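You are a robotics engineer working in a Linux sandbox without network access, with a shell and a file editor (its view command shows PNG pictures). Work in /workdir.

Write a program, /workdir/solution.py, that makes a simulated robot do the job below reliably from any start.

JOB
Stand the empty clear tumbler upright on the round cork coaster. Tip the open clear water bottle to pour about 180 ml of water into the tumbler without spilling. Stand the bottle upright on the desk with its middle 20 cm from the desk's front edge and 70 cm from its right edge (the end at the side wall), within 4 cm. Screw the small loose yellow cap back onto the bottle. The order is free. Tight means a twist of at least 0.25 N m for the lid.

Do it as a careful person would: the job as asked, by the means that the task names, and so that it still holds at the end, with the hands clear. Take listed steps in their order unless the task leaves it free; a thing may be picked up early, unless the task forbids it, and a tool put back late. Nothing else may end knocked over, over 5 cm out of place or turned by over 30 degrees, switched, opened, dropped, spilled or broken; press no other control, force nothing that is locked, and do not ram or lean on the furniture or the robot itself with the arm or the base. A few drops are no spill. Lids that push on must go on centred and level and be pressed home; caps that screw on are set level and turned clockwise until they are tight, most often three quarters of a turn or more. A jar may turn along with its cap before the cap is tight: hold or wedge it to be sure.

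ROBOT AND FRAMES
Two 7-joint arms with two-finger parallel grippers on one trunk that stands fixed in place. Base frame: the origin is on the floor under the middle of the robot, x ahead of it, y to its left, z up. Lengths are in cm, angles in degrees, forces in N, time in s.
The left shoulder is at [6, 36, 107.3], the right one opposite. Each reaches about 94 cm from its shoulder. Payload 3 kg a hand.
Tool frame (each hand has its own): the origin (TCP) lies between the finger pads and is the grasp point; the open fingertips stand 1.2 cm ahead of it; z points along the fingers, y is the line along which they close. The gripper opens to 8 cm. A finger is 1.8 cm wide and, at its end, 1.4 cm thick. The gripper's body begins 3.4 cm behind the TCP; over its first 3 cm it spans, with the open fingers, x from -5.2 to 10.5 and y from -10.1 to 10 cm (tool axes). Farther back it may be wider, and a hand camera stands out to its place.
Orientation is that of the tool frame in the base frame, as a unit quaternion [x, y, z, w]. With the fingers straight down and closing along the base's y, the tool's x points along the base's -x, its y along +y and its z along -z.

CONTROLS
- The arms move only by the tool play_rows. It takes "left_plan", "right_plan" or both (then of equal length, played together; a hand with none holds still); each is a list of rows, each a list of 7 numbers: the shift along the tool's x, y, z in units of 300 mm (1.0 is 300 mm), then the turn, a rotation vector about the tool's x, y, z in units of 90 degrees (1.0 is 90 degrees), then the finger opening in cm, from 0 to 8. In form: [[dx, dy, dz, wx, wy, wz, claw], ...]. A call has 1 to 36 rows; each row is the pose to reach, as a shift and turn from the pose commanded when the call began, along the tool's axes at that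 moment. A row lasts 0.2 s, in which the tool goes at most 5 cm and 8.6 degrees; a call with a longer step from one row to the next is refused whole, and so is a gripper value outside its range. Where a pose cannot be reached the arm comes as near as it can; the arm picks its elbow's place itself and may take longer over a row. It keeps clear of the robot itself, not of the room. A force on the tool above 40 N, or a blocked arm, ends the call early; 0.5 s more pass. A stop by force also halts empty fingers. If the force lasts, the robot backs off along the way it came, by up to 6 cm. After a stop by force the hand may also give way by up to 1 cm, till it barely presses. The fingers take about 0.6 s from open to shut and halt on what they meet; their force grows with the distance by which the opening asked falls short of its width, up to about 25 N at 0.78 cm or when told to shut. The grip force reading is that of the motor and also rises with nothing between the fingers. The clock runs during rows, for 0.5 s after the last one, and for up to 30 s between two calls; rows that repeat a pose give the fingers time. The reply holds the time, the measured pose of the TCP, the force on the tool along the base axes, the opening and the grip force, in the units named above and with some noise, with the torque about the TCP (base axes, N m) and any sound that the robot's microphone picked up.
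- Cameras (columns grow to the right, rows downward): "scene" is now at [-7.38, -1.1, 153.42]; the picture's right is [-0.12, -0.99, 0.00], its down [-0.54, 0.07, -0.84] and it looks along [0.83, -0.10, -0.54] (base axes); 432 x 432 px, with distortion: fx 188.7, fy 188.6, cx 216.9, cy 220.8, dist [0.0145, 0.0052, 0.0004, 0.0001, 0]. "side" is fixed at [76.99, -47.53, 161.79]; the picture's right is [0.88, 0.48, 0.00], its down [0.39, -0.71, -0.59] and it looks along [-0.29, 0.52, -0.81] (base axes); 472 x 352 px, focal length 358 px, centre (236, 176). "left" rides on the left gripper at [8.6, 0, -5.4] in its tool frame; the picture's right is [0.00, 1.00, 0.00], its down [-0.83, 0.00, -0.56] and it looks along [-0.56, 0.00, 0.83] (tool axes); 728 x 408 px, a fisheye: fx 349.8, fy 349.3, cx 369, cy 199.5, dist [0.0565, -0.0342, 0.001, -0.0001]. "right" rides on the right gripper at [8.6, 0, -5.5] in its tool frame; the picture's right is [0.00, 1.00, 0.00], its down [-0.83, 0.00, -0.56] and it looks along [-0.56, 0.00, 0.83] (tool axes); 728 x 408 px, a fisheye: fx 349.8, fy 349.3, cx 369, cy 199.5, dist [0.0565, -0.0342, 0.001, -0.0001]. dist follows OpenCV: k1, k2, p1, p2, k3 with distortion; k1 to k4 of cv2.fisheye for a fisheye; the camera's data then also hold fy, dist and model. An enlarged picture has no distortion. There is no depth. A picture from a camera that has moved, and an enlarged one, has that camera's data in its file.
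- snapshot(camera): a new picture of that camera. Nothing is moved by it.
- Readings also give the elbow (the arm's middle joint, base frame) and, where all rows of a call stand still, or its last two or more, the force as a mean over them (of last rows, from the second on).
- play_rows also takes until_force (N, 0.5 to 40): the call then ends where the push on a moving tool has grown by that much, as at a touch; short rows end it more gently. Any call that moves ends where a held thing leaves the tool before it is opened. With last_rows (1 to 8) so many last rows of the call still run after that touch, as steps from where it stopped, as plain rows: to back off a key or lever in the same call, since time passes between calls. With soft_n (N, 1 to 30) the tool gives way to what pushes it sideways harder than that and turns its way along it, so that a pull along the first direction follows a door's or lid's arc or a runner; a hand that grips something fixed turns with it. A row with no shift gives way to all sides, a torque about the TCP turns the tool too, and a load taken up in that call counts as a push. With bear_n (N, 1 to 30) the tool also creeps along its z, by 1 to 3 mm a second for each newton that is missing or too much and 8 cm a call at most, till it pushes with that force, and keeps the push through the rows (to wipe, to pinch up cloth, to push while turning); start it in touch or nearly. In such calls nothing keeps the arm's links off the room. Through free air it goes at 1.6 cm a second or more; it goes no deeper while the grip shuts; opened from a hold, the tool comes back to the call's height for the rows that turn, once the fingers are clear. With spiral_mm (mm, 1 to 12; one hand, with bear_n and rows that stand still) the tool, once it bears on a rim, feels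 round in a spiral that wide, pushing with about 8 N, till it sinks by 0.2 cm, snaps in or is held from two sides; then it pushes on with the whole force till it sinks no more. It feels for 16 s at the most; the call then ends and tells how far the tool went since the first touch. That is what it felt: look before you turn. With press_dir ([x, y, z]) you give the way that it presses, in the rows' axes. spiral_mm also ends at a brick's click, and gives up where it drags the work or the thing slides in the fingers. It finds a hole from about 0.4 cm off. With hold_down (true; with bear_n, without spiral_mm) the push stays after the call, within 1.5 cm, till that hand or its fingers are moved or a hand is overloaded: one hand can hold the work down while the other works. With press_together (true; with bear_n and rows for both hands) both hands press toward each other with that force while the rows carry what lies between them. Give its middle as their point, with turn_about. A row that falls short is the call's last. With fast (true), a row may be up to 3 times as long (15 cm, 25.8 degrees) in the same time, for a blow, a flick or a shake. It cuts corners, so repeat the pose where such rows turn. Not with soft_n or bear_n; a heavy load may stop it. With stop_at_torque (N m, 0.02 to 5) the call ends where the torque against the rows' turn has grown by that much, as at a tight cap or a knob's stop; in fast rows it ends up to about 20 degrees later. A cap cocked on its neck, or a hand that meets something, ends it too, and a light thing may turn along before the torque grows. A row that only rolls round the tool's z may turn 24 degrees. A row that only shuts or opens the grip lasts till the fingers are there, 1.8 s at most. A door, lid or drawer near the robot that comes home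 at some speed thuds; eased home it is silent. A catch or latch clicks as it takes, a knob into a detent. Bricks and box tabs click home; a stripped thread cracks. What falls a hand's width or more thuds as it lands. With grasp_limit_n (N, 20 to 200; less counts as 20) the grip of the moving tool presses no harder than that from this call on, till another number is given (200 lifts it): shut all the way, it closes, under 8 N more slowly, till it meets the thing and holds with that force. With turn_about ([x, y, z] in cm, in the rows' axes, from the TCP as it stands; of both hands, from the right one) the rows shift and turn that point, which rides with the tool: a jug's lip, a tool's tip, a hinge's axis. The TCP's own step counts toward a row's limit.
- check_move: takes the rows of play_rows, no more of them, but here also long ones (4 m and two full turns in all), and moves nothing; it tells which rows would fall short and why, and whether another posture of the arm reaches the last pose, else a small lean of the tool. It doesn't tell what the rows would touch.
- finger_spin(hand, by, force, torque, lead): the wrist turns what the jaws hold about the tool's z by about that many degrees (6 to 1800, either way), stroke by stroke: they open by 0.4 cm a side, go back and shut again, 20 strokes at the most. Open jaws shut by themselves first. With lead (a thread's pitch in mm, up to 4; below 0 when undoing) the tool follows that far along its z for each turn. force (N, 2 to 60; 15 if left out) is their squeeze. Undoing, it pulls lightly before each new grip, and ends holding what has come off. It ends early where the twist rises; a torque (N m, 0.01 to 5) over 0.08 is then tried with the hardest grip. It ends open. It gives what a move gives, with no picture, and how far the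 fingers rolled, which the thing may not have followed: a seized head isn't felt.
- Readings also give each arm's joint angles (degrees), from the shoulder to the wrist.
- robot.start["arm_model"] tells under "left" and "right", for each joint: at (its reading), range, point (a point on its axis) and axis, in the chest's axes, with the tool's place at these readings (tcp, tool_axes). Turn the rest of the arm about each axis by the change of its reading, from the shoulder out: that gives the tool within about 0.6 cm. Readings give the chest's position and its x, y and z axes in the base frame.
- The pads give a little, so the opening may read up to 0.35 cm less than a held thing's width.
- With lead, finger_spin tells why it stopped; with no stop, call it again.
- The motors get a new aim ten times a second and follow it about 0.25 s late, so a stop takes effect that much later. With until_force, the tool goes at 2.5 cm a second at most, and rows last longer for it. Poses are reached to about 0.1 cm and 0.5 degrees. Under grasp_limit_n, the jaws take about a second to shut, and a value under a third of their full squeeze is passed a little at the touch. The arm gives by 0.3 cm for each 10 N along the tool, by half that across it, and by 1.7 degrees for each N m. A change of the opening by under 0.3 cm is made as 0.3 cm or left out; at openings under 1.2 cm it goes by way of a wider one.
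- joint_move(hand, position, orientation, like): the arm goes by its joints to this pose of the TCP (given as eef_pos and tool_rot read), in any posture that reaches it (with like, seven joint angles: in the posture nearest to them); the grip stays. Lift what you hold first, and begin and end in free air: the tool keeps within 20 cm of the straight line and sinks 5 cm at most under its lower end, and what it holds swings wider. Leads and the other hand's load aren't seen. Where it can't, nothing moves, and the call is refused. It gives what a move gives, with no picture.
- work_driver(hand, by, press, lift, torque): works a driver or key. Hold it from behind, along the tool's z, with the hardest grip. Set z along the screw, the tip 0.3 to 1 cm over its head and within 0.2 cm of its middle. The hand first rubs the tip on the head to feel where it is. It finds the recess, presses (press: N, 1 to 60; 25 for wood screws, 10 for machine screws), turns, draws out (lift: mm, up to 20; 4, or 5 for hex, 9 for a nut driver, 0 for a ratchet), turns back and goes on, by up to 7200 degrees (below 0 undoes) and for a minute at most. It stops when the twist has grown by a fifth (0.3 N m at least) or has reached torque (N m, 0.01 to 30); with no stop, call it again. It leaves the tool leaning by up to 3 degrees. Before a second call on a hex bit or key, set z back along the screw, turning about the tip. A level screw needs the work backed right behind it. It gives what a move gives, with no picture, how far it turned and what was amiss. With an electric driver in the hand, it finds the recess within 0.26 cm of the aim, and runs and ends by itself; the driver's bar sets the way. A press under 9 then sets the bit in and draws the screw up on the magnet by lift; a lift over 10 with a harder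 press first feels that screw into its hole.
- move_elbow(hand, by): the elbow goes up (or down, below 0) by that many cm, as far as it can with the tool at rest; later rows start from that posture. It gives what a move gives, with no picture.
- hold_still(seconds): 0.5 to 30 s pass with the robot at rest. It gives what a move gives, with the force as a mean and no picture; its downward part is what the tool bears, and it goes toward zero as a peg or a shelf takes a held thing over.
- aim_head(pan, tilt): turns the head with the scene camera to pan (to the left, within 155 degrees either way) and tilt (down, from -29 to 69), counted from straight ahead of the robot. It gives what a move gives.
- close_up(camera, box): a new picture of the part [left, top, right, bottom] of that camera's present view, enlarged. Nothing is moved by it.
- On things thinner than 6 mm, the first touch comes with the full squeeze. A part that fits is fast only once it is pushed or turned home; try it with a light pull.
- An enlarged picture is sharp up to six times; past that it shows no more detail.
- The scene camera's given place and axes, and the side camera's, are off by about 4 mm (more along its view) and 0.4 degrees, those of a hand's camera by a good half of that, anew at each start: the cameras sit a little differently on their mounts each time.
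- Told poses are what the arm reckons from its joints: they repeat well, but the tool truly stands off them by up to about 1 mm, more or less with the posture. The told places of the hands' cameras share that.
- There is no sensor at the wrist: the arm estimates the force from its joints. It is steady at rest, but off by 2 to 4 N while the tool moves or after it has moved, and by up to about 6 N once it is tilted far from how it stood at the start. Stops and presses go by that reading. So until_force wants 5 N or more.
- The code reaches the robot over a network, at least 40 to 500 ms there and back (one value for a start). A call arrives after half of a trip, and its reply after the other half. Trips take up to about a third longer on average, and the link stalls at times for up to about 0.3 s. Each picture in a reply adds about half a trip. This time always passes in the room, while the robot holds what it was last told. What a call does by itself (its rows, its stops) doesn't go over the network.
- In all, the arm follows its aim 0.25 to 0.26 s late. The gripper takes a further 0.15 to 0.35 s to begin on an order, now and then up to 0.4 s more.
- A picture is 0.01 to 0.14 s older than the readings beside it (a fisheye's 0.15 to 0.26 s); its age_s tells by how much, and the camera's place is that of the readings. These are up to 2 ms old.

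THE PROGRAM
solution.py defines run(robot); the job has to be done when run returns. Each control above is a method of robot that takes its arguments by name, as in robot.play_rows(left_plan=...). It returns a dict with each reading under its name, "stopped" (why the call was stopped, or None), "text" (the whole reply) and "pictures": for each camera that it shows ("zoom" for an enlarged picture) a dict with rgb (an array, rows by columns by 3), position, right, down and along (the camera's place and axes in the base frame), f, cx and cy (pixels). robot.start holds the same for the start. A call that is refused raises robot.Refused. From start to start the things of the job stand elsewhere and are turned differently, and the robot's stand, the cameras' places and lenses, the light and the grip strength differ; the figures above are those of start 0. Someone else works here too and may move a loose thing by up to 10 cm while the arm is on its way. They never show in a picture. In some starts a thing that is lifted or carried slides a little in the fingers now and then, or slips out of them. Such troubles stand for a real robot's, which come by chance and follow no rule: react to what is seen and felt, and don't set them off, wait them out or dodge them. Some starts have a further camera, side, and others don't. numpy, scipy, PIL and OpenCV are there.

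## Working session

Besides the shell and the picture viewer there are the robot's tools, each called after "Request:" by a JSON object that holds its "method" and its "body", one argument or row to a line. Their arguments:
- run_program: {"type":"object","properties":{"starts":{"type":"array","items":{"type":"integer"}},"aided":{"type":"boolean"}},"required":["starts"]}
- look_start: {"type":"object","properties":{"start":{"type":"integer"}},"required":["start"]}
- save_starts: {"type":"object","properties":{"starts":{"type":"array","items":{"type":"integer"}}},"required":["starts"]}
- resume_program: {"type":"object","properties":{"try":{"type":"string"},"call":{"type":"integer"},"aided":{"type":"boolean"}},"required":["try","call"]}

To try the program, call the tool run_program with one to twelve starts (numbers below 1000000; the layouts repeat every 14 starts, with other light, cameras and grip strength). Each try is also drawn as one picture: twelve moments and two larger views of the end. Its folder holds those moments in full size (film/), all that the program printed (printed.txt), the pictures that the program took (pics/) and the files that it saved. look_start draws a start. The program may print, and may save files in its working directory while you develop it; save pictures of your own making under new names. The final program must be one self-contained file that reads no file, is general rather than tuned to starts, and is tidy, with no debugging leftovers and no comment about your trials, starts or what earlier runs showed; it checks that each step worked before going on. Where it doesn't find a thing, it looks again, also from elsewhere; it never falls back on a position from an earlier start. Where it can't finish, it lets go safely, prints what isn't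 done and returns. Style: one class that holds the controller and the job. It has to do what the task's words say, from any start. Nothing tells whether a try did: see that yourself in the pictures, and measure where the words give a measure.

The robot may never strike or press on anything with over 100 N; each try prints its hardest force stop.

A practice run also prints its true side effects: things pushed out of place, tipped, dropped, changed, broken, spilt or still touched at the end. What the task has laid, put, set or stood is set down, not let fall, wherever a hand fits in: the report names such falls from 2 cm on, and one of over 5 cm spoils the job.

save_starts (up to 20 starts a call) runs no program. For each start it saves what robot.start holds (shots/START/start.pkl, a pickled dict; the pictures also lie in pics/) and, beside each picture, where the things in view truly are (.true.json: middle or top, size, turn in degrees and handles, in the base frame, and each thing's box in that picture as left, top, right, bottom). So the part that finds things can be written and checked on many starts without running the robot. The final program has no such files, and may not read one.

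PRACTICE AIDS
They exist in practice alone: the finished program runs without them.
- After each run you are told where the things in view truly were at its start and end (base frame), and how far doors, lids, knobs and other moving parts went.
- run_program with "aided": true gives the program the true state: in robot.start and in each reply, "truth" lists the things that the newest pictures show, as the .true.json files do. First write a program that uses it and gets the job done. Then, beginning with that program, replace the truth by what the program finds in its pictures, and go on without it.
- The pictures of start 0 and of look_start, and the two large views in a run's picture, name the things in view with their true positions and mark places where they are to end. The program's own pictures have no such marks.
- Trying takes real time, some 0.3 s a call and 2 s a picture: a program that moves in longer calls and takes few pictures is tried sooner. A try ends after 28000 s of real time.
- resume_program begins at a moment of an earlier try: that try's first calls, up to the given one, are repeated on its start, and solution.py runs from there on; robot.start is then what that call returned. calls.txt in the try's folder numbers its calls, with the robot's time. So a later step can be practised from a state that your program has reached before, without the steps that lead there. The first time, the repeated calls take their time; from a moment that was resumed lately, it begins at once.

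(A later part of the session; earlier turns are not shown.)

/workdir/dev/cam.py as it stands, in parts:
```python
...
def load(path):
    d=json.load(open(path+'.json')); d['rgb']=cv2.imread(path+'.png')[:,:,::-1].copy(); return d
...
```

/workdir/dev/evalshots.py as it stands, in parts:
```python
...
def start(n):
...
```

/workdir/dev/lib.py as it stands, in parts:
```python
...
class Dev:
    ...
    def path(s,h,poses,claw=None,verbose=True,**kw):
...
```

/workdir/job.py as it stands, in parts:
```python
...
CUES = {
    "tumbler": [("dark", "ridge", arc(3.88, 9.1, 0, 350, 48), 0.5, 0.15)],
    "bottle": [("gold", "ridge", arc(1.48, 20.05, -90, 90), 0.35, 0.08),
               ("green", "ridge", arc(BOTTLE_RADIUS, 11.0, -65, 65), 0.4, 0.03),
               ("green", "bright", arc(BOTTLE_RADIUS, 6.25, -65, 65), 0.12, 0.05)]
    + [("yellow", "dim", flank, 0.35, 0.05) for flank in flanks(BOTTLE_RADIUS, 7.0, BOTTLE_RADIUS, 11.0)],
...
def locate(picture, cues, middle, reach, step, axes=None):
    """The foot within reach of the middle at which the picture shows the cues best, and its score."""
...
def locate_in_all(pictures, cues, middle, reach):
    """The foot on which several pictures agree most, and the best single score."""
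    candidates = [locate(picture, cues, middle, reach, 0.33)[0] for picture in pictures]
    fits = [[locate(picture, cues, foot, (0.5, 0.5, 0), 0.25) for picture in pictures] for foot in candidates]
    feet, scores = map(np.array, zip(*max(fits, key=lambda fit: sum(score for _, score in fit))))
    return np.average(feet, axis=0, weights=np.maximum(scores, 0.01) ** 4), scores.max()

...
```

```bash
cd /workdir && cat src/e_handle.py src/g_rest.py
```

```text
    # Taking things and putting them down

    def grips(self, hand, name):
        """Ways to hold a thing, as pitch, roll and the load that the hand then has."""
        if hand == "left":
            ways = [(90, 180, [BOTTLE_GRIP_SHORT, 0, -BOTTLE_GRIP_HEIGHT])]
        elif name != "tumbler":
            below = CAP_TIGHT if name == "bottle" else 0.0  # the closed bottle is taken by its cap
            ways = [(pitch, 0, [0, 0, -below - heading(pitch) @ [FINGERTIP, 0.9, 0] - 0.15]) for pitch in (0, 12, 21)]
        else:
            ways = [(pitch, 0, [0, side * (RIM_RADIUS - 0.1), depth - TUMBLER_HEIGHT]) for side in (-1, 1)
                    for pitch, depth in ((0, 2.1), (10, 1.9), (-10, 1.9), (20, 1.4), (-20, 1.4), (25, 1.1))]
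        axes = [turn_of([0, 0, 0, 0, pitch, roll]).T for pitch, roll, _ in ways]
        return [(pitch, roll, (name, back @ foot, back)) for (pitch, roll, foot), back in zip(ways, axes)]

    def stand_offs(self, hand, name, grip):
        """The poses on the way in to a grip, from each of which the thing is looked at."""
        if hand == "left":
            return [shifted(grip, UP * up - heading(grip[3]) * back) for back, up in ((13, 12), (7, 0))]
        return [shifted(grip, UP * up) for up in ((10, 3) if name == "cap" else (13, 4.5))]

    def plan_put(self, hand, grip, spots, ignore=(), other_arm=None):
        """Poses that stand a load on the spots, with their costs."""
        pitch, roll, load = grip
        poses = np.array([pose_with(spot, load[1], yaw, pitch, roll) for spot in spots for yaw in YAWS[hand]])
        name, hold = load[0], HOLDS[hand, load[0]]
        paths = [[self.stand_offs(hand, name, pose)[-1], shifted(pose, UP * hold.height), pose] for pose in poses]
        return poses, self.rehearse(hand, paths, (name, *ignore), True, load, hold.opening, other_arm)[0]

    def plan_take(self, hand, name, spots=None, ignore=(), level=False):
        """The best cost, grip and way in for taking a thing, so that it can also be stood on one of the spots."""
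        best = (np.inf, None, None)
        for grip in self.grips(hand, name)[:1 if level else None]:
            pitch, roll, load = grip
            poses = [pose_with(self.place[name], load[1], yaw, pitch, roll) for yaw in YAWS[hand]]
            paths = np.array([self.stand_offs(hand, name, pose) + [pose] for pose in poses])
            cost, _ = self.rehearse(hand, paths, (name, *ignore), opening=HOLDS[hand, name].opening)
            cost += np.abs(paths[:, 0, 3] - self.pose[hand][3]) / 200 + abs(pitch) % 90 / 40
            if spots is not None and cost.min() < best[0]:
                cost += self.plan_put(hand, grip, spots, ignore, NO_ARM)[1].min()
            if cost.min() < best[0]:
                best = (cost.min(), grip, paths[np.argmin(cost)])
        return best

    def take(self, hand, name, spots=None, ignore=(), level=False):
        """Close in on a thing, looking at it on the way, and grip it."""
        for _ in range(ATTEMPTS):
            _, grip, path = self.plan_take(hand, name, spots, ignore, level)
            if grip is None:
                raise Setback(f"the {hand} hand can't get at the {name}")
            self.travel(hand, path[0])
            if self.close_in(hand, name, path):
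                break
        else:
            raise Setback(f"the {name} does not stay in one place")
        hold = HOLDS[hand, name]
        if not hold.least < self.set_claw(hand, 0.0) < hold.most:
            self.set_claw(hand, hold.opening)
            self.back_off(hand, name)
            raise Setback(f"the grip missed the {name}")
        position, axes = self.measured(hand)
        _, planned, thing_axes = grip[2]
        foot = axes.T @ (self.place.pop(name) - position)
        foot[1] = planned[1] * (1 - TUMBLER_SWING / RIM_RADIUS)  # the fingers centre what they grip
        self.load[hand] = (name, foot, thing_axes)

    def close_in(self, hand, name, path):
        """Follow the way in, corrected by each look; tells whether all still stood as it was planned."""
        planned = dict(self.place)
        self.set_claw(hand, HOLDS[hand, name].opening)
        for stage in (1, 2):
            seen = self.look(hand, name)
            shift = self.place[name] - planned[name]
            if not seen or any(apart(self.place[thing], planned[thing]) > MOVED for thing in planned):
                self.move(hand, path[0])
                if not seen:
                    self.look_from_afar(hand, name)
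                return False
            if stage == 1:
                self.move(hand, shifted(path[1], shift), speed=5, until_force=15)
        way = path[-1, :3] - path[-2, :3]
        self.move(hand, shifted(path[-1], shift - way * 0.8), speed=6)
        if hand == "left":
            self.move(hand, shifted(path[-1], shift), speed=4)
        elif self.feel_down(hand, path[-1, 2] + shift[2]) > 0.5:
            self.move(hand, path[0])
            return False
        return True

    def holds(self, hand):
        hold = HOLDS[hand, self.load[hand][0]]
        return hold.least < self.state[hand + "_opening"] < hold.most

    def foot_of_load(self, hand):
        position, axes = self.measured(hand)
        return position + axes @ self.load[hand][1]

    def correct_load(self, hand, foot):
        position, axes = self.measured(hand)
        self.load[hand] = (self.load[hand][0], axes.T @ (foot - position), self.load[hand][2])

    def carry_height(self, hand):
        return DESK_TOP + HOLDS[hand, self.load[hand][0]].height

    def lift(self, hand):
        self.move(hand, shifted(self.pose[hand], UP * (self.carry_height(hand) - self.foot_of_load(hand)[2])), speed=3)

    def carry(self, hand, spots, extra=0.0, ignore=()):
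        """Carry the load low over the desk to the best of the spots; tells that spot."""
        _, _, _, yaw, pitch, roll = self.pose[hand]
        poses, cost = self.plan_put(hand, (pitch, roll, self.load[hand]), spots, ignore)
        cost += np.repeat(np.broadcast_to(extra, len(spots)), len(YAWS[hand])) + np.abs(poses[:, 3] - yaw) / 100
        while np.isfinite(cost.min()):
            choice = np.argmin(cost)
            spot = spots[choice // len(YAWS[hand])]
            if self.carry_to(hand, shifted(poses[choice], UP * (self.carry_height(hand) - spot[2]))):
                return spot
            cost[apart(poses, poses[choice]) + np.abs(poses[:, 3] - poses[choice, 3]) / 4 < 7] = np.inf
        raise Setback(f"there is no way to carry the {self.load[hand][0]} to its place")

    def carry_to(self, hand, goal):
        """Travel with the load, as low as the things in the way allow; tells whether there was a way."""
        return any(self.try_travel(hand, goal, speed=CARRY_SPEED, climb=climb) for climb in (0.0, 12.0))

    def set_down(self, hand, height):
        """Lower the load until it stands on a surface at that height."""
        self.feel_down(hand, self.pose[hand][2] - (self.foot_of_load(hand)[2] - height), beyond=1.5)
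        self.place[self.load[hand][0]] = np.array([*self.foot_of_load(hand)[:2], height])

    def let_go(self, hand):
        name = self.load[hand][0]
        self.set_claw(hand, HOLDS[hand, name].opening)
        self.load[hand] = None
        self.back_off(hand, name)

    def back_off(self, hand, name):
        """Draw the open fingers straight away from a thing, then farther where there is room."""
        far, near = self.stand_offs(hand, name, self.pose[hand])
        self.move(hand, near, speed=6)
        self.try_travel(hand, far)

    def fit_cap(self):
        if self.cap_is_tight:
            return
        self.park_cap(needed=True)
        if not self.load["left"]:
            self.turn_left_hand_level()
            self.take("left", "bottle")
            self.lift("left")
            self.stand_bottle_for_capping()
        self.set_claw("left", HOLDS["left", "bottle"].opening)  # lets the bottle settle upright
        self.set_claw("left", 0.0)
        self.check("left")
        self.take("right", "cap", level=True)
        self.lift("right")
        box = self.box_around(self.photograph("right"), self.foot_of_load("right") - UP, 110)
        above = self.pose_over_neck()
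        for attempt in range(ATTEMPTS):
            try:
                if not attempt:
                    self.bring_cap_to(above)
                if (self.cap_is_seated() or self.seat_cap(box)) and self.screw_cap(box):
                    break
                self.rise_to(above)
            except Setback:
                if self.holds("right") or apart(self.pose["right"], above) > BOTTLE_RADIUS:
                    raise
                self.take_cap_from_neck(box, above)
        else:
            raise Setback("the cap does not go on")
        self.cap_is_tight = True
        self.let_go("right")

    def pose_over_neck(self):
        """Where the cap hovers over the bottle, with room for the wrist to turn clockwise."""
        over = self.place["bottle"] + UP * (BOTTLE_HEIGHT + HOVER)
        poses = np.array([pose_with(over, self.load["right"][1], yaw, 0) for yaw in YAWS["right"]])
        down = np.array([0, 0, -2.0, 0, 0, 0])
        paths = [[pose, pose + down, pose + down - [0, 0, 0, FIRST_TURN, 0, 0]] for pose in poses]
        cost, _ = self.rehearse("right", paths, ("bottle",))
        if not np.isfinite(cost.min()):
            raise Setback("the right hand can't get over the bottle")
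        return poses[np.argmin(cost + np.abs(poses[:, 3] - self.pose["right"][3]) / 200)]

    def bring_cap_to(self, above):
        """Carry the cap low toward the bottle, then up over it."""
        start = self.pose["right"]
        beside = start + (above - start) * [1, 1, 0, 1, 0, 0] * max(0.0, 1 - 17 / apart(start, above))
        if self.rehearse("right", [[beside]], jump=False)[0][0] < 3:
            self.move("right", beside, CARRY_SPEED)
        self.travel("right", above, speed=12)

    def rise_to(self, above):
        self.move("right", shifted(self.pose["right"], UP * (above[2] - self.pose["right"][2])), speed=2)
        self.move("right", above)

    def take_cap_from_neck(self, box, above):
        """Grip a cap again that has slipped onto the bottle; a squeeze from each side levels and centres it."""
        self.load["right"] = self.grips("right", "cap")[0][2]
        self.set_claw("right", 7.0)
        self.rise_to(above)
        self.see_neck(self.photograph("right", box))
        grip = pose_with(self.place["bottle"] + UP * CAP_SEATED, self.load["right"][1], above[3], 0)
        self.move("right", shifted(grip, UP * (above[2] - grip[2])))
        self.feel_down("right", grip[2])
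        for turn in (0, -90, 0):
            self.set_claw("right", HOLDS["right", "cap"].opening)
            self.move("right", grip + [0, 0, 0, turn, 0, 0])
            self.set_claw("right", 0.0)
        self.check("right")
        self.see_cap(box)

    def see_neck(self, picture):
        """Measure the bottle by its collar; tells whether that shows."""
        foot, score = locate(picture, CUES["collar"], self.place["bottle"], (2.0, 2.0, 0), 0.07)
        if score > LEAST_SCORE["collar"]:
            self.place["bottle"] = foot
        return score > LEAST_SCORE["collar"]

    def see_cap(self, box, and_neck=True):
        """Measure the cap between the fingers and the neck under it; tells whether they show."""
        picture = self.photograph("right", box)
        cap, score = locate(picture, CUES["held cap"], self.foot_of_load("right"), (0.7, 0.7, 1.0), 0.07)
        if score < LEAST_SCORE["held cap"]:
            return False
        self.correct_load("right", cap)
        return not and_neck or self.see_neck(picture)

    def cap_on_bottle(self):
        """The middle of the cap's lower edge, counted from the bottle's foot."""
        return self.foot_of_load("right") - self.place["bottle"]

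    def cap_is_seated(self):
        return self.cap_on_bottle()[2] < CAP_SEATED + 0.3

    def seat_cap(self, box):
        """Centre the cap by sight and let it down; tells whether it has dropped over the neck."""
        if not self.see_cap(box):
            raise Setback("the cap is not seen over the neck")
        self.move("right", shifted(self.pose["right"], UP * (BOTTLE_HEIGHT + 0.4) - self.cap_on_bottle()), speed=3)
        self.see_cap(box)
        self.move("right", shifted(self.pose["right"], -self.cap_on_bottle() * [1, 1, 0]))
        self.feel_down("right", self.pose["right"][2] - self.cap_on_bottle()[2] + CAP_SEATED, beyond=0.3, speed=0.8)
        self.see_cap(box)
        if not self.cap_is_seated():
            self.play("right", [self.pose["right"]] * 10, bear_n=8, spiral_mm=4)
            self.see_cap(box)
        return self.cap_is_seated()

    def screw_cap(self, box):
        """Start the thread under a light push, then turn until tight; a cap that jams is taken off again."""
        seated, axis, yaw = self.cap_on_bottle()[2], self.foot_of_load("right"), self.pose["right"][3]
        poses = [pose_with(axis, self.load["right"][1], yaw - turn, 0) for turn in np.linspace(0, FIRST_TURN, 17)[1:]]
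        self.play("right", poses, bear_n=5, stop_at_torque=0.3)
        axis = self.foot_of_load("right")
        self.set_claw("right", HOLDS["right", "cap"].opening)
        self.move("right", shifted(self.pose["right"], (axis - self.measured("right")[0]) * [1, 1, 0]))
        self.correct_load("right", axis)
        firm = self.spin_cap(720, TIGHT_TORQUE)
        self.see_cap(box, and_neck=False)
        if firm and self.cap_on_bottle()[2] < seated - (CAP_SEATED - CAP_TIGHT) / 2:
            return True
        self.spin_cap(-540)
        self.set_claw("right", 0.0)
        return False

    def spin_cap(self, angle, torque=1.0):
        """Turn the cap along its thread; tells whether the twist rose to that torque."""
        self.state = self.robot.finger_spin(hand="right", by=angle, lead=math.copysign(THREAD_PITCH_MM, angle),
                                            torque=torque, force=25)
        self.resume_from_reading("right")
        return "torque asked for" in self.state["text"]

    def bottle_spots(self):
        """The points at the bottle's place that the coaster leaves free, the nearest first."""
        offsets = np.vstack([[0, 0, 0]] + [radius * circle(12) for radius in (1.0, 2.0, 3.0)])
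        free = apart(self.goal + offsets, self.place["coaster"]) > COASTER_RADIUS + BOTTLE_RADIUS + 0.8
        return (self.goal + offsets[free])[:4]

    def bottle_is_placed(self):
        miss = apart(self.place["bottle"], self.goal)
        return miss < GOAL_TOLERANCE and any(miss < apart(self.bottle_spots()[:1], self.goal) + 1.5)

    def place_bottle(self):
        """The right hand takes the bottle by its cap before the left one lets go of it."""
        if self.bottle_is_placed():
            return
        spots = self.bottle_spots()
        if not len(spots):
            raise Setback("the coaster lies on the bottle's place")
        self.take("right", "bottle", spots)
        if self.load["left"]:
            self.let_go("left")
            self.rest("left")
        self.lift("right")
        self.look("left")
        self.carry("right", spots, extra=2 * apart(spots, self.goal), ignore=("coaster",))
        self.set_down("right", DESK_TOP)
        self.let_go("right")
        if not (self.look("right", "bottle") and self.bottle_is_placed()):
            raise Setback("the bottle is not seen at its place")

    def free_hands(self):
        """Stand down whatever a hand still holds and take both hands clear."""
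        for hand in ("right", "left"):
            if self.load[hand]:
                if self.holds(hand) and self.load[hand][0] not in self.place:
                    self.put_aside(hand)
                self.let_go(hand)
            self.rise_clear(hand)
            self.rest(hand)

    def put_aside(self, hand):
        """Stand a load down where it hangs or, if there is no room, on a free spot nearby."""
        foot = self.foot_of_load(hand)
        below = shifted(self.pose[hand], UP * (DESK_TOP - foot[2]))
        if foot[0] < self.front + 5 or self.rehearse(hand, [[below]], jump=False)[0][0] > 5:
            self.rise_clear(hand)
            spots = self.free_spots(range(6, 30, 4), range(-44, 30, 4), 11.0, tuple(OUTLINES))
            spots = sorted(spots, key=lambda spot: apart(spot, foot))[:12]
            self.carry(hand, spots, apart(spots, foot) / 10)
        self.set_down(hand, DESK_TOP)

    def rise_clear(self, hand):
        """Go straight up out of a tight place, as far as it takes."""
        poses = [shifted(self.pose[hand], UP * up) for up in range(0, 24, 2)]
        clear = np.argmax(np.isfinite(self.rehearse(hand, [[pose] for pose in poses])[0]))
        if clear:
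            self.move(hand, poses[clear], speed=5)

    def open_points(self):
        """What is still to do, as far as was last seen."""
        seen = all(name in self.place for name in ("tumbler", "coaster", "bottle"))
        done = {"stand the tumbler on the coaster": seen and self.tumbler_is_placed(),
                "pour the water": self.poured > POUR_ML - POUR_SLACK,
                "screw the cap on": self.cap_is_tight,
                "stand the bottle at its place": seen and self.bottle_is_placed()}
        return [point for point, is_done in done.items() if not is_done]

    def work(self):
        """Do what is still open; after a setback, begin again with free hands and a new look at the desk."""
        for rounds_left in range(ROUNDS, -1, -1):
            try:
                self.free_hands()
                self.survey()
                if not rounds_left or not self.open_points():
                    break
                for step in (self.place_tumbler, self.pour_water, self.fit_cap, self.place_bottle):
                    step()
            except (Setback, self.robot.Refused) as setback:
                print("Setback:", setback)
        left_open = self.open_points()
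        print("Not done: " + ", ".join(left_open) if left_open else f"Done, with {self.poured:.0f} ml in the tumbler")


def run(robot):
    PouringJob(robot).work()
```

```bash
cd /workdir && cat src/f_job.py; cat runs/033_start1007/printed.txt; ls runs/033_start1007 runs/033_start1007/pics | head -80
```

```text
    # The steps of the job

    def free_spots(self, xs, ys, gap, apart_from):
        """Points on the desk, xs counted from its front edge, that keep a gap to the given things."""
        spots = [np.array([self.front + x, y, DESK_TOP]) for x in xs for y in ys]
        spots = [spot for spot in spots
                 if all(apart(spot, self.place[name]) > gap for name in apart_from if name in self.place)]
        if not spots:
            raise Setback("there is no free spot on the desk")
        return spots

    def park_cap(self, needed):
        """Lay the cap before the right shoulder, clear of the coaster and of the left arm's work."""
        others = ("tumbler", "coaster", "bottle")
        if self.place["cap"][1] < PARKING_Y + 8 and self.plan_take("right", "cap", level=True)[0] < 3 \
                and apart(self.place["cap"], self.place["coaster"]) > 13:
            return
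        spots = self.free_spots((8, 14, 20), PARKING_Y + np.array([4, -2, -8, -14]), 14, others)
        spots = sorted(spots, key=lambda spot: apart(spot, [self.front + 12, PARKING_Y]))[:4]
        if not needed and self.plan_take("right", "cap", spots)[0] > 4.5:
            return
        if self.load["left"]:
            self.let_go("left")
            self.rest("left")
        self.take("right", "cap", spots)
        self.lift("right")
        self.carry("right", spots, extra=np.arange(len(spots)) * 0.2)
        self.set_down("right", DESK_TOP)
        self.let_go("right")

    def tumbler_is_placed(self):
        return apart(self.place["tumbler"], self.place["coaster"]) < COASTER_RADIUS - TUMBLER_INSIDE[0, 1]

    def place_tumbler(self):
        if self.tumbler_is_placed():
            return
        if not self.cap_is_tight:
            self.park_cap(needed=apart(self.place["cap"], self.place["coaster"]) < COASTER_RADIUS + CAP_RADIUS)
        self.look("left")
        self.take("right", "tumbler", [self.place["coaster"] + UP * COASTER_HEIGHT], ignore=("coaster",))
        self.lift("right")
        for _ in range(ATTEMPTS):
            self.look("left")
            spot = self.carry("right", [self.place["coaster"] + UP * COASTER_HEIGHT], ignore=("coaster",))
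            if not (self.look("right", "coaster") or self.look("left", "coaster")):
                raise Setback("the coaster is no longer where it was seen")
            if apart(spot, self.place["coaster"]) < 0.5:
                break
        self.set_down("right", DESK_TOP + COASTER_HEIGHT)
        self.let_go("right")
        if not (self.look("right", "tumbler", "coaster") and self.tumbler_is_placed()):
            raise Setback("the tumbler is not seen in the middle of the coaster")

    def turn_left_hand_level(self):
        """Swing the left wrist over, high above the desk, into the posture for gripping from the side."""
        if self.pose["left"][4] != 0:
            return
        self.travel("left", np.array([*REST["left"][:3], 0.0, 0.0, 0.0]))
        orientation = Rotation.from_matrix(turn_of(SIDE_GRIP_POSE)).as_quat()
        self.state = self.robot.joint_move(hand="left", position=SIDE_GRIP_POSE[:3].tolist(),
                                           orientation=orientation.tolist(), like=SIDE_GRIP_POSTURE)
        self.pose["left"] = SIDE_GRIP_POSE.copy()
        self.resume_from_reading("left")
        self.check("left", self.state["stopped"])

    def rest(self, hand):
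        """Take a hand up and aside, to where its camera overlooks the desk."""
        self.travel(hand, SIDE_GRIP_POSE if hand == "left" and self.pose[hand][4] != 0 else REST[hand])

    def pouring_pose(self, yaw, way, tilt):
        """The left hand's pose with the bottle tilted toward the tumbler; way 1 tips it to the hand's right."""
        _, foot, axes = self.load["left"]
        forward = heading(yaw - 90 * way)
        lip = foot + axes[:, 2] * BOTTLE_HEIGHT + [0, way * MOUTH_RADIUS, 0]
        short = LIP_SHORT + 4.0 * max(0.0, 1 - tilt / 45)
        pose = pose_with(self.place["tumbler"] - forward * short, lip, yaw, 90, 180 + way * max(tilt, AIM_TILT))
        cos, sin, _ = heading(tilt)
        foot_clear = self.carry_height("left") - foot[0] * cos + BOTTLE_RADIUS * sin
        hand_clear = DESK_TOP + 1.7 + math.hypot(10.2 * sin, 5.3 * cos)
        rim_clear = self.place["tumbler"][2] + TUMBLER_HEIGHT + 3.0 - (lip[0] - 3.0) * cos
        pose[2], pose[5] = max(foot_clear, hand_clear, rim_clear), 180 + way * tilt
        return pose

    def plan_pour(self):
        """From which side to pour, and the right hand's pose for watching the level meanwhile."""
        sides = list(itertools.product(YAWS["left"], (1, -1)))
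        paths = np.array([[self.pouring_pose(*side, tilt) for tilt in (0, 30, AIM_TILT, 75, 95)] for side in sides])
        cost, tilted = self.rehearse("left", paths, ("tumbler", "coaster"), other_arm=NO_ARM)
        upright_cost, upright = self.rehearse("left", paths[:, :1], other_arm=NO_ARM)
        cost += upright_cost / 2 + [(way < 0) * 1.5 + abs(yaw - self.pose["left"][3]) / 150 for yaw, way in sides]
        target = self.place["tumbler"] + UP * 6.0
        cos, sin, _ = heading(WATCH_DIP)
        views = np.array([pose_with(target - reach * (heading(yaw) * cos - UP * sin), CAMERA_IN_TOOL, yaw, WATCH_PITCH)
                          for yaw in range(-30, 150, 10) for reach in (24, 29, 35)])
        eyes = views[:, :3] + turn_of(views) @ CAMERA_IN_TOOL
        sights = eyes[:, None] + (target - eyes)[:, None] * np.linspace(0, 1, 12)[:, None]
        best = (np.inf, None, None)
        for choice in np.argsort(cost)[:5]:
            if cost[choice] < best[0]:
                pouring = self.arm_balls("left", tilted[choice])
                busy = np.vstack([pouring, self.arm_balls("left", upright[choice]), self.arm_balls("left")])
                total = cost[choice] + self.rehearse("right", views[:, None], other_arm=busy)[0]
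                blocking = pouring[np.linalg.norm(pouring[:, :3] - target, axis=1) > 9]
                gaps = np.linalg.norm(sights[:, :, None] - blocking[:, :3], axis=3) - blocking[:, 3]
                total += np.where(gaps.min(axis=(1, 2)) < 4.5, np.inf, apart(eyes, target) / 20)
                yaw, way = sides[choice]
                total += (1 + np.cos(np.radians(views[:, 3] - yaw + 90 * way))) / 2  # best seen against the stream
                if total.min() < best[0]:
                    best = (total.min(), sides[choice], views[np.argmin(total)])
        if best[1] is None:
            raise Setback("no pose is found to pour from")
        return best[1:]

    def pour_water(self):
        if self.poured > POUR_ML - POUR_SLACK:
            return
        self.park_cap(needed=False)
        self.rest("right")
        self.look("right")
        self.turn_left_hand_level()
        self.take("left", "bottle")
        self.look("right")
        if not self.tumbler_is_placed():
            raise Setback("the tumbler is no longer on the coaster")
        side, view = self.plan_pour()
        self.travel("right", view)
        self.lift("left")
        if not self.carry_to("left", self.pouring_pose(*side, 0)):
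            raise Setback("there is no way to carry the bottle to the tumbler")
        self.pour(side)
        self.rest("right")
        self.stand_bottle_for_capping()

    def pour(self, side):
        """Tilt the bottle by ever smaller steps while watching the level, and in the end turn it upright again."""
        try:
            self.tilt_to(side, AIM_TILT, 15)
            view = self.aim_lip()
            kept = bottle_capacity(AIM_TILT)
            while self.poured < POUR_ML - POUR_SLACK:
                rise = 0.0
                while self.poured + rise < POUR_ML:
                    step = np.clip((POUR_ML - 35 - self.poured) / 2.5, 3, 22)
                    kept -= step
                    if kept < (30 if self.poured else 150):
                        raise Setback("no water is seen to flow")
                    self.tilt_to(side, tilt_that_keeps(kept), 8)
                    rise = self.read_level(*view, step)
                self.tilt_to(side, tilt_that_keeps(kept) - 12, 20)
                self.state = self.robot.hold_still(seconds=1.0)
                self.read_level(*view, 0.0)
                kept += rise
        finally:
            self.tilt_to(side, 0, 20)

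    def tilt_to(self, side, tilt, rate):
        """Turn the bottle along its pouring path at up to that many degrees a second."""
        now = (self.pose["left"][5] - 180) * side[1]
        count = min(36, max(3, math.ceil(abs(tilt - now) / rate * 5)))
        poses = np.array([self.pouring_pose(*side, angle) for angle in np.linspace(now, tilt, count + 1)[1:]])
        self.check("left", self.play("left", poses))

    def aim_lip(self):
        """Before any water flows, see that the tumbler is still there and how the bottle lies in the fingers.

        Gives the part of the picture that shows the tumbler, and its foot as that picture has it.
        """
        picture, tumbler = self.photograph("right"), self.place["tumbler"]
        tool = self.measured("left")[1]
        along = tool @ self.load["left"][2][:, 2]
        axes = np.array([tool[:, 2], np.cross(along, tool[:, 2]), along])
        foot, score = locate(picture, CUES["ring"], self.foot_of_load("left"), (2.5, 0, 4.0), 0.15, axes)
        if score > LEAST_SCORE["ring"]:
            self.correct_load("left", foot)
        box = self.box_around(picture, tumbler + UP * 7, 130)
        picture = self.photograph("right", box)
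        foot, score = locate(picture, CUES["near rim"] + CUES["tumbler wall"], tumbler, (5, 5, 0), 0.25)
        if score < LEAST_SCORE["tumbler wall"] or apart(foot, tumbler) > 1.8:
            raise Setback("the tumbler is not seen under the lip")
        foot, score = locate(picture, CUES["near rim"], tumbler, (0, 0, 0.4), 0.05)
        return box, foot if score > LEAST_SCORE["near rim"] else tumbler

    def read_level(self, box, foot, step):
        """Update the amount in the tumbler after that much more was tipped out; tells by how much it rose."""
        levels = np.arange(1.75, TUMBLER_HEIGHT - 0.6, 0.03)
        volumes = np.array([tumbler_volume(level) for level in levels])
        scores = match(self.photograph("right", box), CUES["water"], foot + levels[:, None] * UP)
        scores -= 0.12 * ((volumes < self.poured - 10) | (volumes > self.poured + step + 30))
        before = self.poured
        if scores.max() > LEAST_SCORE["water"]:
            self.poured = volumes[np.argmax(scores)]
        elif self.poured:
            self.poured += step
        return max(self.poured - before, 0.0)

    def stand_bottle_for_capping(self):
        """Stand the bottle where both hands reach it well; the left hand keeps hold of it."""
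        if self.joints("left")[1] > SUNKEN_ARM:
            self.state = self.robot.move_elbow(hand="left", by=5)
            self.resume_from_reading("left")
        spots = self.free_spots((6, 10, 14, 18, 22), range(-22, 16, 4), 11.5, ("coaster", "tumbler", "cap"))
        above = [[pose_with(spot + UP * height, [0, 0, 0], 20, 0) for height in (23, 19)] for spot in spots]
        extra = self.rehearse("right", above, other_arm=NO_ARM)[0] + apart(spots, self.foot_of_load("left")) / 30
        self.carry("left", spots, extra + np.maximum(24 - apart(spots, self.place["cap"]), 0) / 4)
        self.set_down("left", DESK_TOP)

Not done: stand the tumbler on the coaster
runs/033_start1007:
calls.txt
film
film.png
pics
printed.txt
solution.py

runs/033_start1007/pics:
000_left.json
000_left.png
000_right.json
000_right.png
000_scene.json
000_scene.png
000_side.json
000_side.png
005_left.json
005_left.png
007_right.json
007_right.png
011_right.json
011_right.png
014_right.json
014_right.png
030_left.json
030_left.png
034_right.json
034_right.png
037_right.json
037_right.png
043_left.json
043_left.png
046_right.json
046_right.png
052_right.json
052_right.png
055_right.json
055_right.png
061_left.json
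061_left.png
064_left.json
064_left.png
069_right.json
069_right.png
076_right.json
076_right.png
077_zoom.json
077_zoom.png
079_zoom.json
079_zoom.png
081_zoom.json
081_zoom.png
084_zoom.json
084_zoom.png
086_zoom.json
086_zoom.png
088_zoom.json
088_zoom.png
090_zoom.json
090_zoom.png
093_zoom.json
093_zoom.png
095_zoom.json
095_zoom.png
097_zoom.json
097_zoom.png
099_zoom.json
099_zoom.png
102_zoom.json
102_zoom.png
104_zoom.json
104_zoom.png
106_zoom.json
106_zoom.png
108_zoom.json
108_zoom.png
111_zoom.json
111_zoom.png
113_zoom.json
```

```bash
cd /workdir && cat dev/evalsurvey.py; cat dev/rec.py; cat dev/batch.py
```

```text
import sys,json,os; os.environ['OMP_NUM_THREADS']='1'; sys.path.insert(0,'/workdir/dev')
from rec import *
import job,time
from job import *
from multiprocessing import Pool
cv2.setNumThreads(1); np.set_printoptions(precision=1)
class R:
    def __init__(s,st): s.start=st
    def snapshot(s,camera): return s.start
    def play_rows(s,**k): return s.start
class J(PouringJob):
    def try_travel(s,*a,**k): return False
def one(n):
    st=pickle.load(open(f'/workdir/shots/{n}/start.pkl','rb')); j=J(R(st)); lay={}; t=time.time()
    for f in glob.glob(f'/workdir/shots/{n}/pics/*.true.json'):
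        for th in json.load(open(f))['things']: lay[{'water bottle':'bottle','lid':'cap'}.get(th['name'],th['name'])]=np.array(th.get('centre',th.get('top'))[:2])
    try: j.survey(); res=''
    except Setback as e: res=str(e)
    return n,res,j.goal[:2]-(lay['desk']-[22.5,12]),{k:round(float(apart(v,lay[k])),1) for k,v in j.place.items() if k in lay},j.room,time.time()-t
if __name__=='__main__':
    with Pool(2) as Q: out=Q.map(one,range(40))
    G=np.array([o[2] for o in out]); print('goal err mean',G.mean(0),'sd',G.std(0),'max',np.abs(G).max(0),'cpu',max(o[5] for o in out))
    for o in out:
        if o[1] or max(o[3].values())>.7: print(*o[:4])
    save(sheet([cv2.cvtColor(cv2.resize(np.uint8(np.clip(o[4]*20,0,255))[::-1,::-1],None,fx=2,fy=2,interpolation=0),cv2.COLOR_GRAY2RGB)//2+60 for o in out[:28]],4))
    np.save('/workdir/dev/room.npy',out[0][4])
import sys,glob,pickle; sys.path[:0]=['/workdir','/workdir/dev']
import numpy as np, cv2
from cam import *
np.set_printoptions(precision=2,suppress=True,linewidth=200)
def rec(f):
    d=pickle.load(open(f,'rb')); d['pic']['rgb']=cv2.imdecode(d['png'],1)[:,:,::-1].copy(); d['file']=f; d['n']=int(f[-7:-4]); return calib(d)
def recs(pat,tag=None):
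    out=[]
    for f in sorted(glob.glob(f'/workdir/runs/{pat if '_' in pat else pat+chr(42)}/rec_*.pkl')):
        t=pickle.load(open(f,'rb'))['tag']
        if tag is None or (tag(t) if callable(tag) else t.startswith(tag)): out.append(rec(f))
    return out
def label(im,t):
    im=np.ascontiguousarray(im); cv2.putText(im,t,(4,14),0,.5,(0,255,255),1); return im
def sheet(ims,cols): return vcat([hcat(ims[i:i+cols]) for i in range(0,len(ims),cols)])
def foot(d,n):
    t=d['truth'][n]
    return np.array([*t.get('top',t.get('centre'))[:2],75. if n=='coaster' else t['foot_top_z'][0]])

_cal={}
def calib(d):
    """corrects the camera place of a record made without calibration"""
    import job
    from scipy.spatial.transform import Rotation
    if d.get('calibrated') or d['camera'] not in ('left','right'): return d
    n=int(d['file'].split('_start')[1].split('/')[0]); h=d['camera']
    if (n,h) not in _cal:
        st=pickle.load(open(f'/workdir/shots/{n}/start.pkl','rb')); R=Rotation.from_quat(st[h+'_tool_rot']).as_matrix(); t=np.array(st[h+'_eef_pos'])
        f,sc=job.locate(st['pictures'][h],job.CUES['pads'],t,(.9,.9,.9),.08,R.T); _cal[n,h]=R.T@(t-f)
    d['pic']['position']=d['pic']['position']+job.turn_of(d['pose'][h])@_cal[n,h]; d['calibrated']=True; return d
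import sys,os; os.environ['OMP_NUM_THREADS']='1'; sys.path[:0]=['/workdir/dev']
from fake import *
from multiprocessing import Pool
RAD=dict(tumbler=4,coaster=5,bottle=3.2,cap=1.6)
def varied(k):
    r=np.random.default_rng(k); lay=LAY[k%14]
    if k<14: return lay
    while True:
        n=r.choice(list(RAD)); a=r.uniform(0,6.283); p=np.array(lay[n])+r.uniform(5,10)*np.array([np.cos(a),np.sin(a)])
        if p[0]>lay['desk'][0]-42.5+RAD[n]+.5 and all(np.linalg.norm(p-lay[o])>RAD[n]+RAD[o]+1.5 for o in RAD if o!=n): return {**lay,n:p.round(1).tolist()}
def one(k): return k,trial(varied(k))
if __name__=='__main__':
    for a in sys.argv[3:]: exec(a,job.__dict__)
    with Pool(2) as p: res=p.map(one,range(int(sys.argv[1]),int(sys.argv[2])),1)
    bad=[(k,r) for k,r in res if not r.startswith('ok')]
    for k,r in bad: print(k,r[:260],{n:v for n,v in varied(k).items() if v!=LAY[k%14][n]})
    print('failed',len(bad),'of',len(res))
    open('/tmp/batch.txt','w').write('\n'.join(f'{k} {r}' for k,r in res))
```

```bash
cd /workdir && ls runs/033_start1007/pics | grep png | tr '\n' ' '; cat runs/033_start1007/pics/402_left.json; sed -n '160,215p' runs/033_start1007/calls.txt | cut -c1-160; cat dev/cam.py | head -40
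```

```text
000_left.png 000_right.png 000_scene.png 000_side.png 005_left.png 007_right.png 011_right.png 014_right.png 030_left.png 034_right.png 037_right.png 043_left.png 046_right.png 052_right.png 055_right.png 061_left.png 064_left.png 069_right.png 076_right.png 077_zoom.png 079_zoom.png 081_zoom.png 084_zoom.png 086_zoom.png 088_zoom.png 090_zoom.png 093_zoom.png 095_zoom.png 097_zoom.png 099_zoom.png 102_zoom.png 104_zoom.png 106_zoom.png 108_zoom.png 111_zoom.png 113_zoom.png 115_zoom.png 117_zoom.png 119_zoom.png 122_zoom.png 124_zoom.png 126_zoom.png 128_zoom.png 132_zoom.png 143_right.png 145_right.png 151_right.png 155_zoom.png 157_zoom.png 160_zoom.png 167_zoom.png 173_right.png 176_right.png 188_left.png 197_right.png 200_left.png 202_right.png 203_left.png 207_right.png 211_right.png 213_right.png 219_left.png 221_right.png 226_right.png 230_left.png 232_right.png 233_left.png 236_right.png 240_right.png 243_right.png 248_left.png 250_right.png 255_right.png 259_left.png 261_right.png 262_left.png 265_right.png 270_right.png 272_right.png 277_left.png 279_right.png 285_right.png 288_left.png 290_right.png 291_left.png 294_right.png 298_right.png 301_right.png 306_left.png 308_right.png 313_right.png 317_left.png 319_right.png 320_left.png 323_right.png 327_right.png 329_right.png 335_left.png 337_right.png 342_right.png 345_left.png 347_right.png 348_left.png 352_right.png 356_right.png 358_right.png 363_left.png 365_right.png 371_right.png 374_left.png 376_right.png 377_left.png 380_right.png 384_right.png 386_right.png 392_left.png 394_right.png 399_right.png 402_left.png 404_right.png {"position": [62.19, 38.01, 124.74], "right": [-0.7072, -0.707, 0.0043], "down": [-0.3993, 0.3945, -0.8276], "along": [0.5834, -0.587, -0.5613], "f": 349.8, "cx": 369.0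, "cy": 199.5, "fy": 349.3, "dist": [0.0565, -0.0342, 0.001, -0.0001], "model": "fisheye", "age_s": 0.234}160 320.4 s play_rows
161 322.9 s play_rows
162 324.6 s play_rows
163 326.1 s play_rows
164 326.5 s snapshot
165 330.1 s play_rows
166 332.0 s play_rows
167 332.4 s snapshot
168 335.0 s play_rows
169 335.4 s snapshot
170 336.5 s snapshot
171 340.9 s play_rows
172 343.4 s play_rows
173 343.8 s snapshot
174 345.4 s play_rows
175 347.1 s play_rows
176 349.0 s play_rows
177 349.4 s snapshot
178 354.2 s play_rows
179 354.6 s snapshot
180 356.2 s play_rows
181 359.5 s play_rows
182 361.9 s play_rows
183 363.8 s play_rows
184 364.2 s snapshot
185 365.8 s play_rows
186 366.2 s snapshot
187 369.6 s play_rows
188 371.9 s play_rows
189 373.5 s play_rows
190 375.1 s play_rows
191 375.5 s snapshot
192 379.4 s play_rows
193 381.3 s play_rows
194 381.7 s snapshot
195 384.4 s play_rows
196 384.7 s snapshot
197 385.8 s snapshot
198 390.2 s play_rows
199 392.6 s play_rows
200 392.9 s snapshot
201 394.6 s play_rows
202 396.4 s play_rows
203 398.3 s play_rows
204 398.8 s snapshot
205 403.5 s play_rows
206 403.9 s snapshot
207 405.5 s play_rows
208 408.8 s play_rows
209 411.1 s play_rows
210 412.9 s play_rows
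211 413.3 s snapshot
212 415.0 s play_rows
213 415.4 s snapshot
214 418.9 s play_rows
215 421.3 s play_rows
import numpy as np, cv2, json, pickle
def load(path):
    d=json.load(open(path+'.json')); d['rgb']=cv2.imread(path+'.png')[:,:,::-1].copy(); return d
def project(c,P):
    P=np.asarray(P,float)-np.asarray(c['position'])
    x=P@np.asarray(c['right']); y=P@np.asarray(c['down']); z=P@np.asarray(c['along'])
    f=c['f']; fy=c.get('fy',f); m=c.get('model')
    if m=='fisheye':
        r=np.hypot(x,y)+1e-12; th=np.arctan2(r,z); k=c['dist']; t2=th*th
        s=th*(1+t2*(k[0]+t2*(k[1]+t2*(k[2]+t2*k[3]))))/r
        u,v=x*s,y*s
    else:
        u,v=x/z,y/z
        if m=='radial':
            k1,k2,p1,p2,k3=c['dist']; r2=u*u+v*v; g=1+r2*(k1+r2*(k2+r2*k3))
            u,v=u*g+2*p1*u*v+p2*(r2+2*u*u), v*g+p1*(r2+2*v*v)+2*p2*u*v
    return np.stack([c['cx']+f*u,c['cy']+fy*v],-1)
def plane(c,o,ex,ey,xs,ys):
    X,Y=np.meshgrid(xs,ys)
    P=np.asarray(o,float)+X[...,None]*np.asarray(ex,float)+Y[...,None]*np.asarray(ey,float)
    uv=project(c,P).astype(np.float32)
    return cv2.remap(c['rgb'],uv[...,0],uv[...,1],cv2.INTER_LINEAR)
def elevation(c,xy,z0,z1,w,res,grid=True):
    d=np.array(xy)-np.asarray(c['position'])[:2]; d/=np.linalg.norm(d)
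    xs=np.arange(-w,w,res); zs=np.arange(z1,z0,-res)
    im=plane(c,[*xy,0],[d[1],-d[0],0],[0,0,1],xs,zs).copy()
    if grid:
        for z in range(int(np.ceil(z0)),int(z1)+1):
            r=int(round((z1-z)/res)); cv2.line(im,(0,r),(12,r),(0,255,255),1); cv2.putText(im,str(z),(14,r+4),0,.4,(0,255,255),1); cv2.line(im,(im.shape[1]-12,r),(im.shape[1],r),(0,255,255),1)
        for x in range(-int(w),int(w)+1):
            r=int(round((x+w)/res)); cv2.line(im,(r,0),(r,12),(0,255,255),1)
    return im
def save(im,p='/tmp/m.png'): cv2.imwrite(p,np.ascontiguousarray(im[:,:,::-1]))
def hcat(ims):
    h=max(i.shape[0] for i in ims); return np.hstack([np.pad(i,((0,h-i.shape[0]),(0,0),(0,0))) for i in ims])
def vcat(ims):
    w=max(i.shape[1] for i in ims); return np.vstack([np.pad(i,((0,0),(0,w-i.shape[1]),(0,0))) for i in ims])
```

Request:
{"method": "save_starts", "body": {
  "starts": [1007]
}}

```text
shots/1007: start.pkl, pics/000_scene.true.json, pics/000_right.true.json, pics/000_left.true.json, pics/000_side.true.json
```

```bash
cd /workdir && cat > /tmp/r1007.py <<'EOF'
import sys; sys.path.insert(0,'/workdir/dev')
from rec import *
import job
from job import *
from cam import load
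st=pickle.load(open('/workdir/shots/1007/start.pkl','rb'))
def frame(p): return np.array([p['right'],p['down'],p['along']]).T
def calibrated(path,h):
    p=load(path); p['position']=np.array(p['position'])
    s=st['pictures'][h]; R0=Rotation.from_quat(st[h+'_tool_rot']).as_matrix()
    C=R0.T@frame(s); c=R0.T@(np.array(s['position'])-st[h+'_eef_pos'])
    R=frame(p)@np.linalg.inv(C); tcp=p['position']-R@c
    seen,score=locate(p,CUES['pads'],tcp,(1,1,1),.09,R.T)
    if score>.3: p['position']=p['position']+tcp-seen
    return p
if __name__=='__main__':
  for a,b in ((200,202),(230,232),(259,261),(402,404)):
    P=[calibrated(f'/workdir/runs/033_start1007/pics/{a}_left','left'),calibrated(f'/workdir/runs/033_start1007/pics/{b}_right','right')]
    for name,z in (('coaster',75),('tumbler',75),('tumbler',75.6)):
        m=np.array([62,1,z])
        print(a,name,z,[locate(p,CUES[name],m,(12,12,0),.33) for p in P],'->',locate_in_all(P,CUES[name],m,(12,12,0)))
EOF
python /tmp/r1007.py
```

```text
200 coaster 75 [(array([64.76,  1.74, 75.  ]), np.float32(0.31160754)), (array([65.59,  6.86, 75.  ]), np.float32(0.58715093))] -> (array([65.63,  6.87, 75.  ]), np.float32(0.58813673))
200 tumbler 75 [(array([51.27,  7.77, 75.  ]), np.float32(0.06663232)), (array([62.7 ,  0.75, 75.  ]), np.float32(0.66021234))] -> (array([62.7 ,  0.75, 75.  ]), np.float32(0.66021234))
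200 tumbler 75.6 [(array([51.44,  8.34, 75.6 ]), np.float32(0.066337675)), (array([62.49,  0.34, 75.6 ]), np.float32(0.7189989))] -> (array([62.5 ,  0.37, 75.6 ]), np.float32(0.71917707))
230 coaster 75 [(array([64.35,  1.99, 75.  ]), np.float32(0.312073)), (array([65.18,  7.68, 75.  ]), np.float32(0.56157273))] -> (array([65.17,  7.67, 75.  ]), np.float32(0.56157273))
230 tumbler 75 [(array([51.27,  7.77, 75.  ]), np.float32(0.07037202)), (array([62.33,  1.41, 75.  ]), np.float32(0.65174794))] -> (array([62.33,  1.38, 75.  ]), np.float32(0.6520212))
230 tumbler 75.6 [(array([51.4 ,  8.26, 75.6 ]), np.float32(0.06939737)), (array([62.16,  0.96, 75.6 ]), np.float32(0.71164465))] -> (array([62.17,  0.99, 75.6 ]), np.float32(0.7119383))
259 coaster 75 [(array([64.27,  2.11, 75.  ]), np.float32(0.29866642)), (array([65.22,  7.52, 75.  ]), np.float32(0.5602165))] -> (array([65.2 ,  7.51, 75.  ]), np.float32(0.5602165))
259 tumbler 75 [(array([51.27,  7.77, 75.  ]), np.float32(0.071505494)), (array([62.33,  1.25, 75.  ]), np.float32(0.66879123))] -> (array([62.33,  1.25, 75.  ]), np.float32(0.66879123))
259 tumbler 75.6 [(array([51.4 ,  8.26, 75.6 ]), np.float32(0.073762)), (array([62.16,  0.83, 75.6 ]), np.float32(0.7226622))] -> (array([62.17,  0.83, 75.6 ]), np.float32(0.7226622))
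402 coaster 75 [(array([63.61,  3.6 , 75.  ]), np.float32(0.28461468)), (array([64.64,  8.05, 75.  ]), np.float32(0.5586873))] -> (array([64.62,  8.02, 75.  ]), np.float32(0.5586873))
402 tumbler 75 [(array([51.27,  7.77, 75.  ]), np.float32(0.07060898)), (array([61.96,  1.7 , 75.  ]), np.float32(0.65856665))] -> (array([61.93,  1.7 , 75.  ]), np.float32(0.66000754))
402 tumbler 75.6 [(array([51.4 ,  8.26, 75.6 ]), np.float32(0.07204584)), (array([61.75,  1.29, 75.6 ]), np.float32(0.7148487))] -> (array([61.78,  1.29, 75.6 ]), np.float32(0.715257))
```

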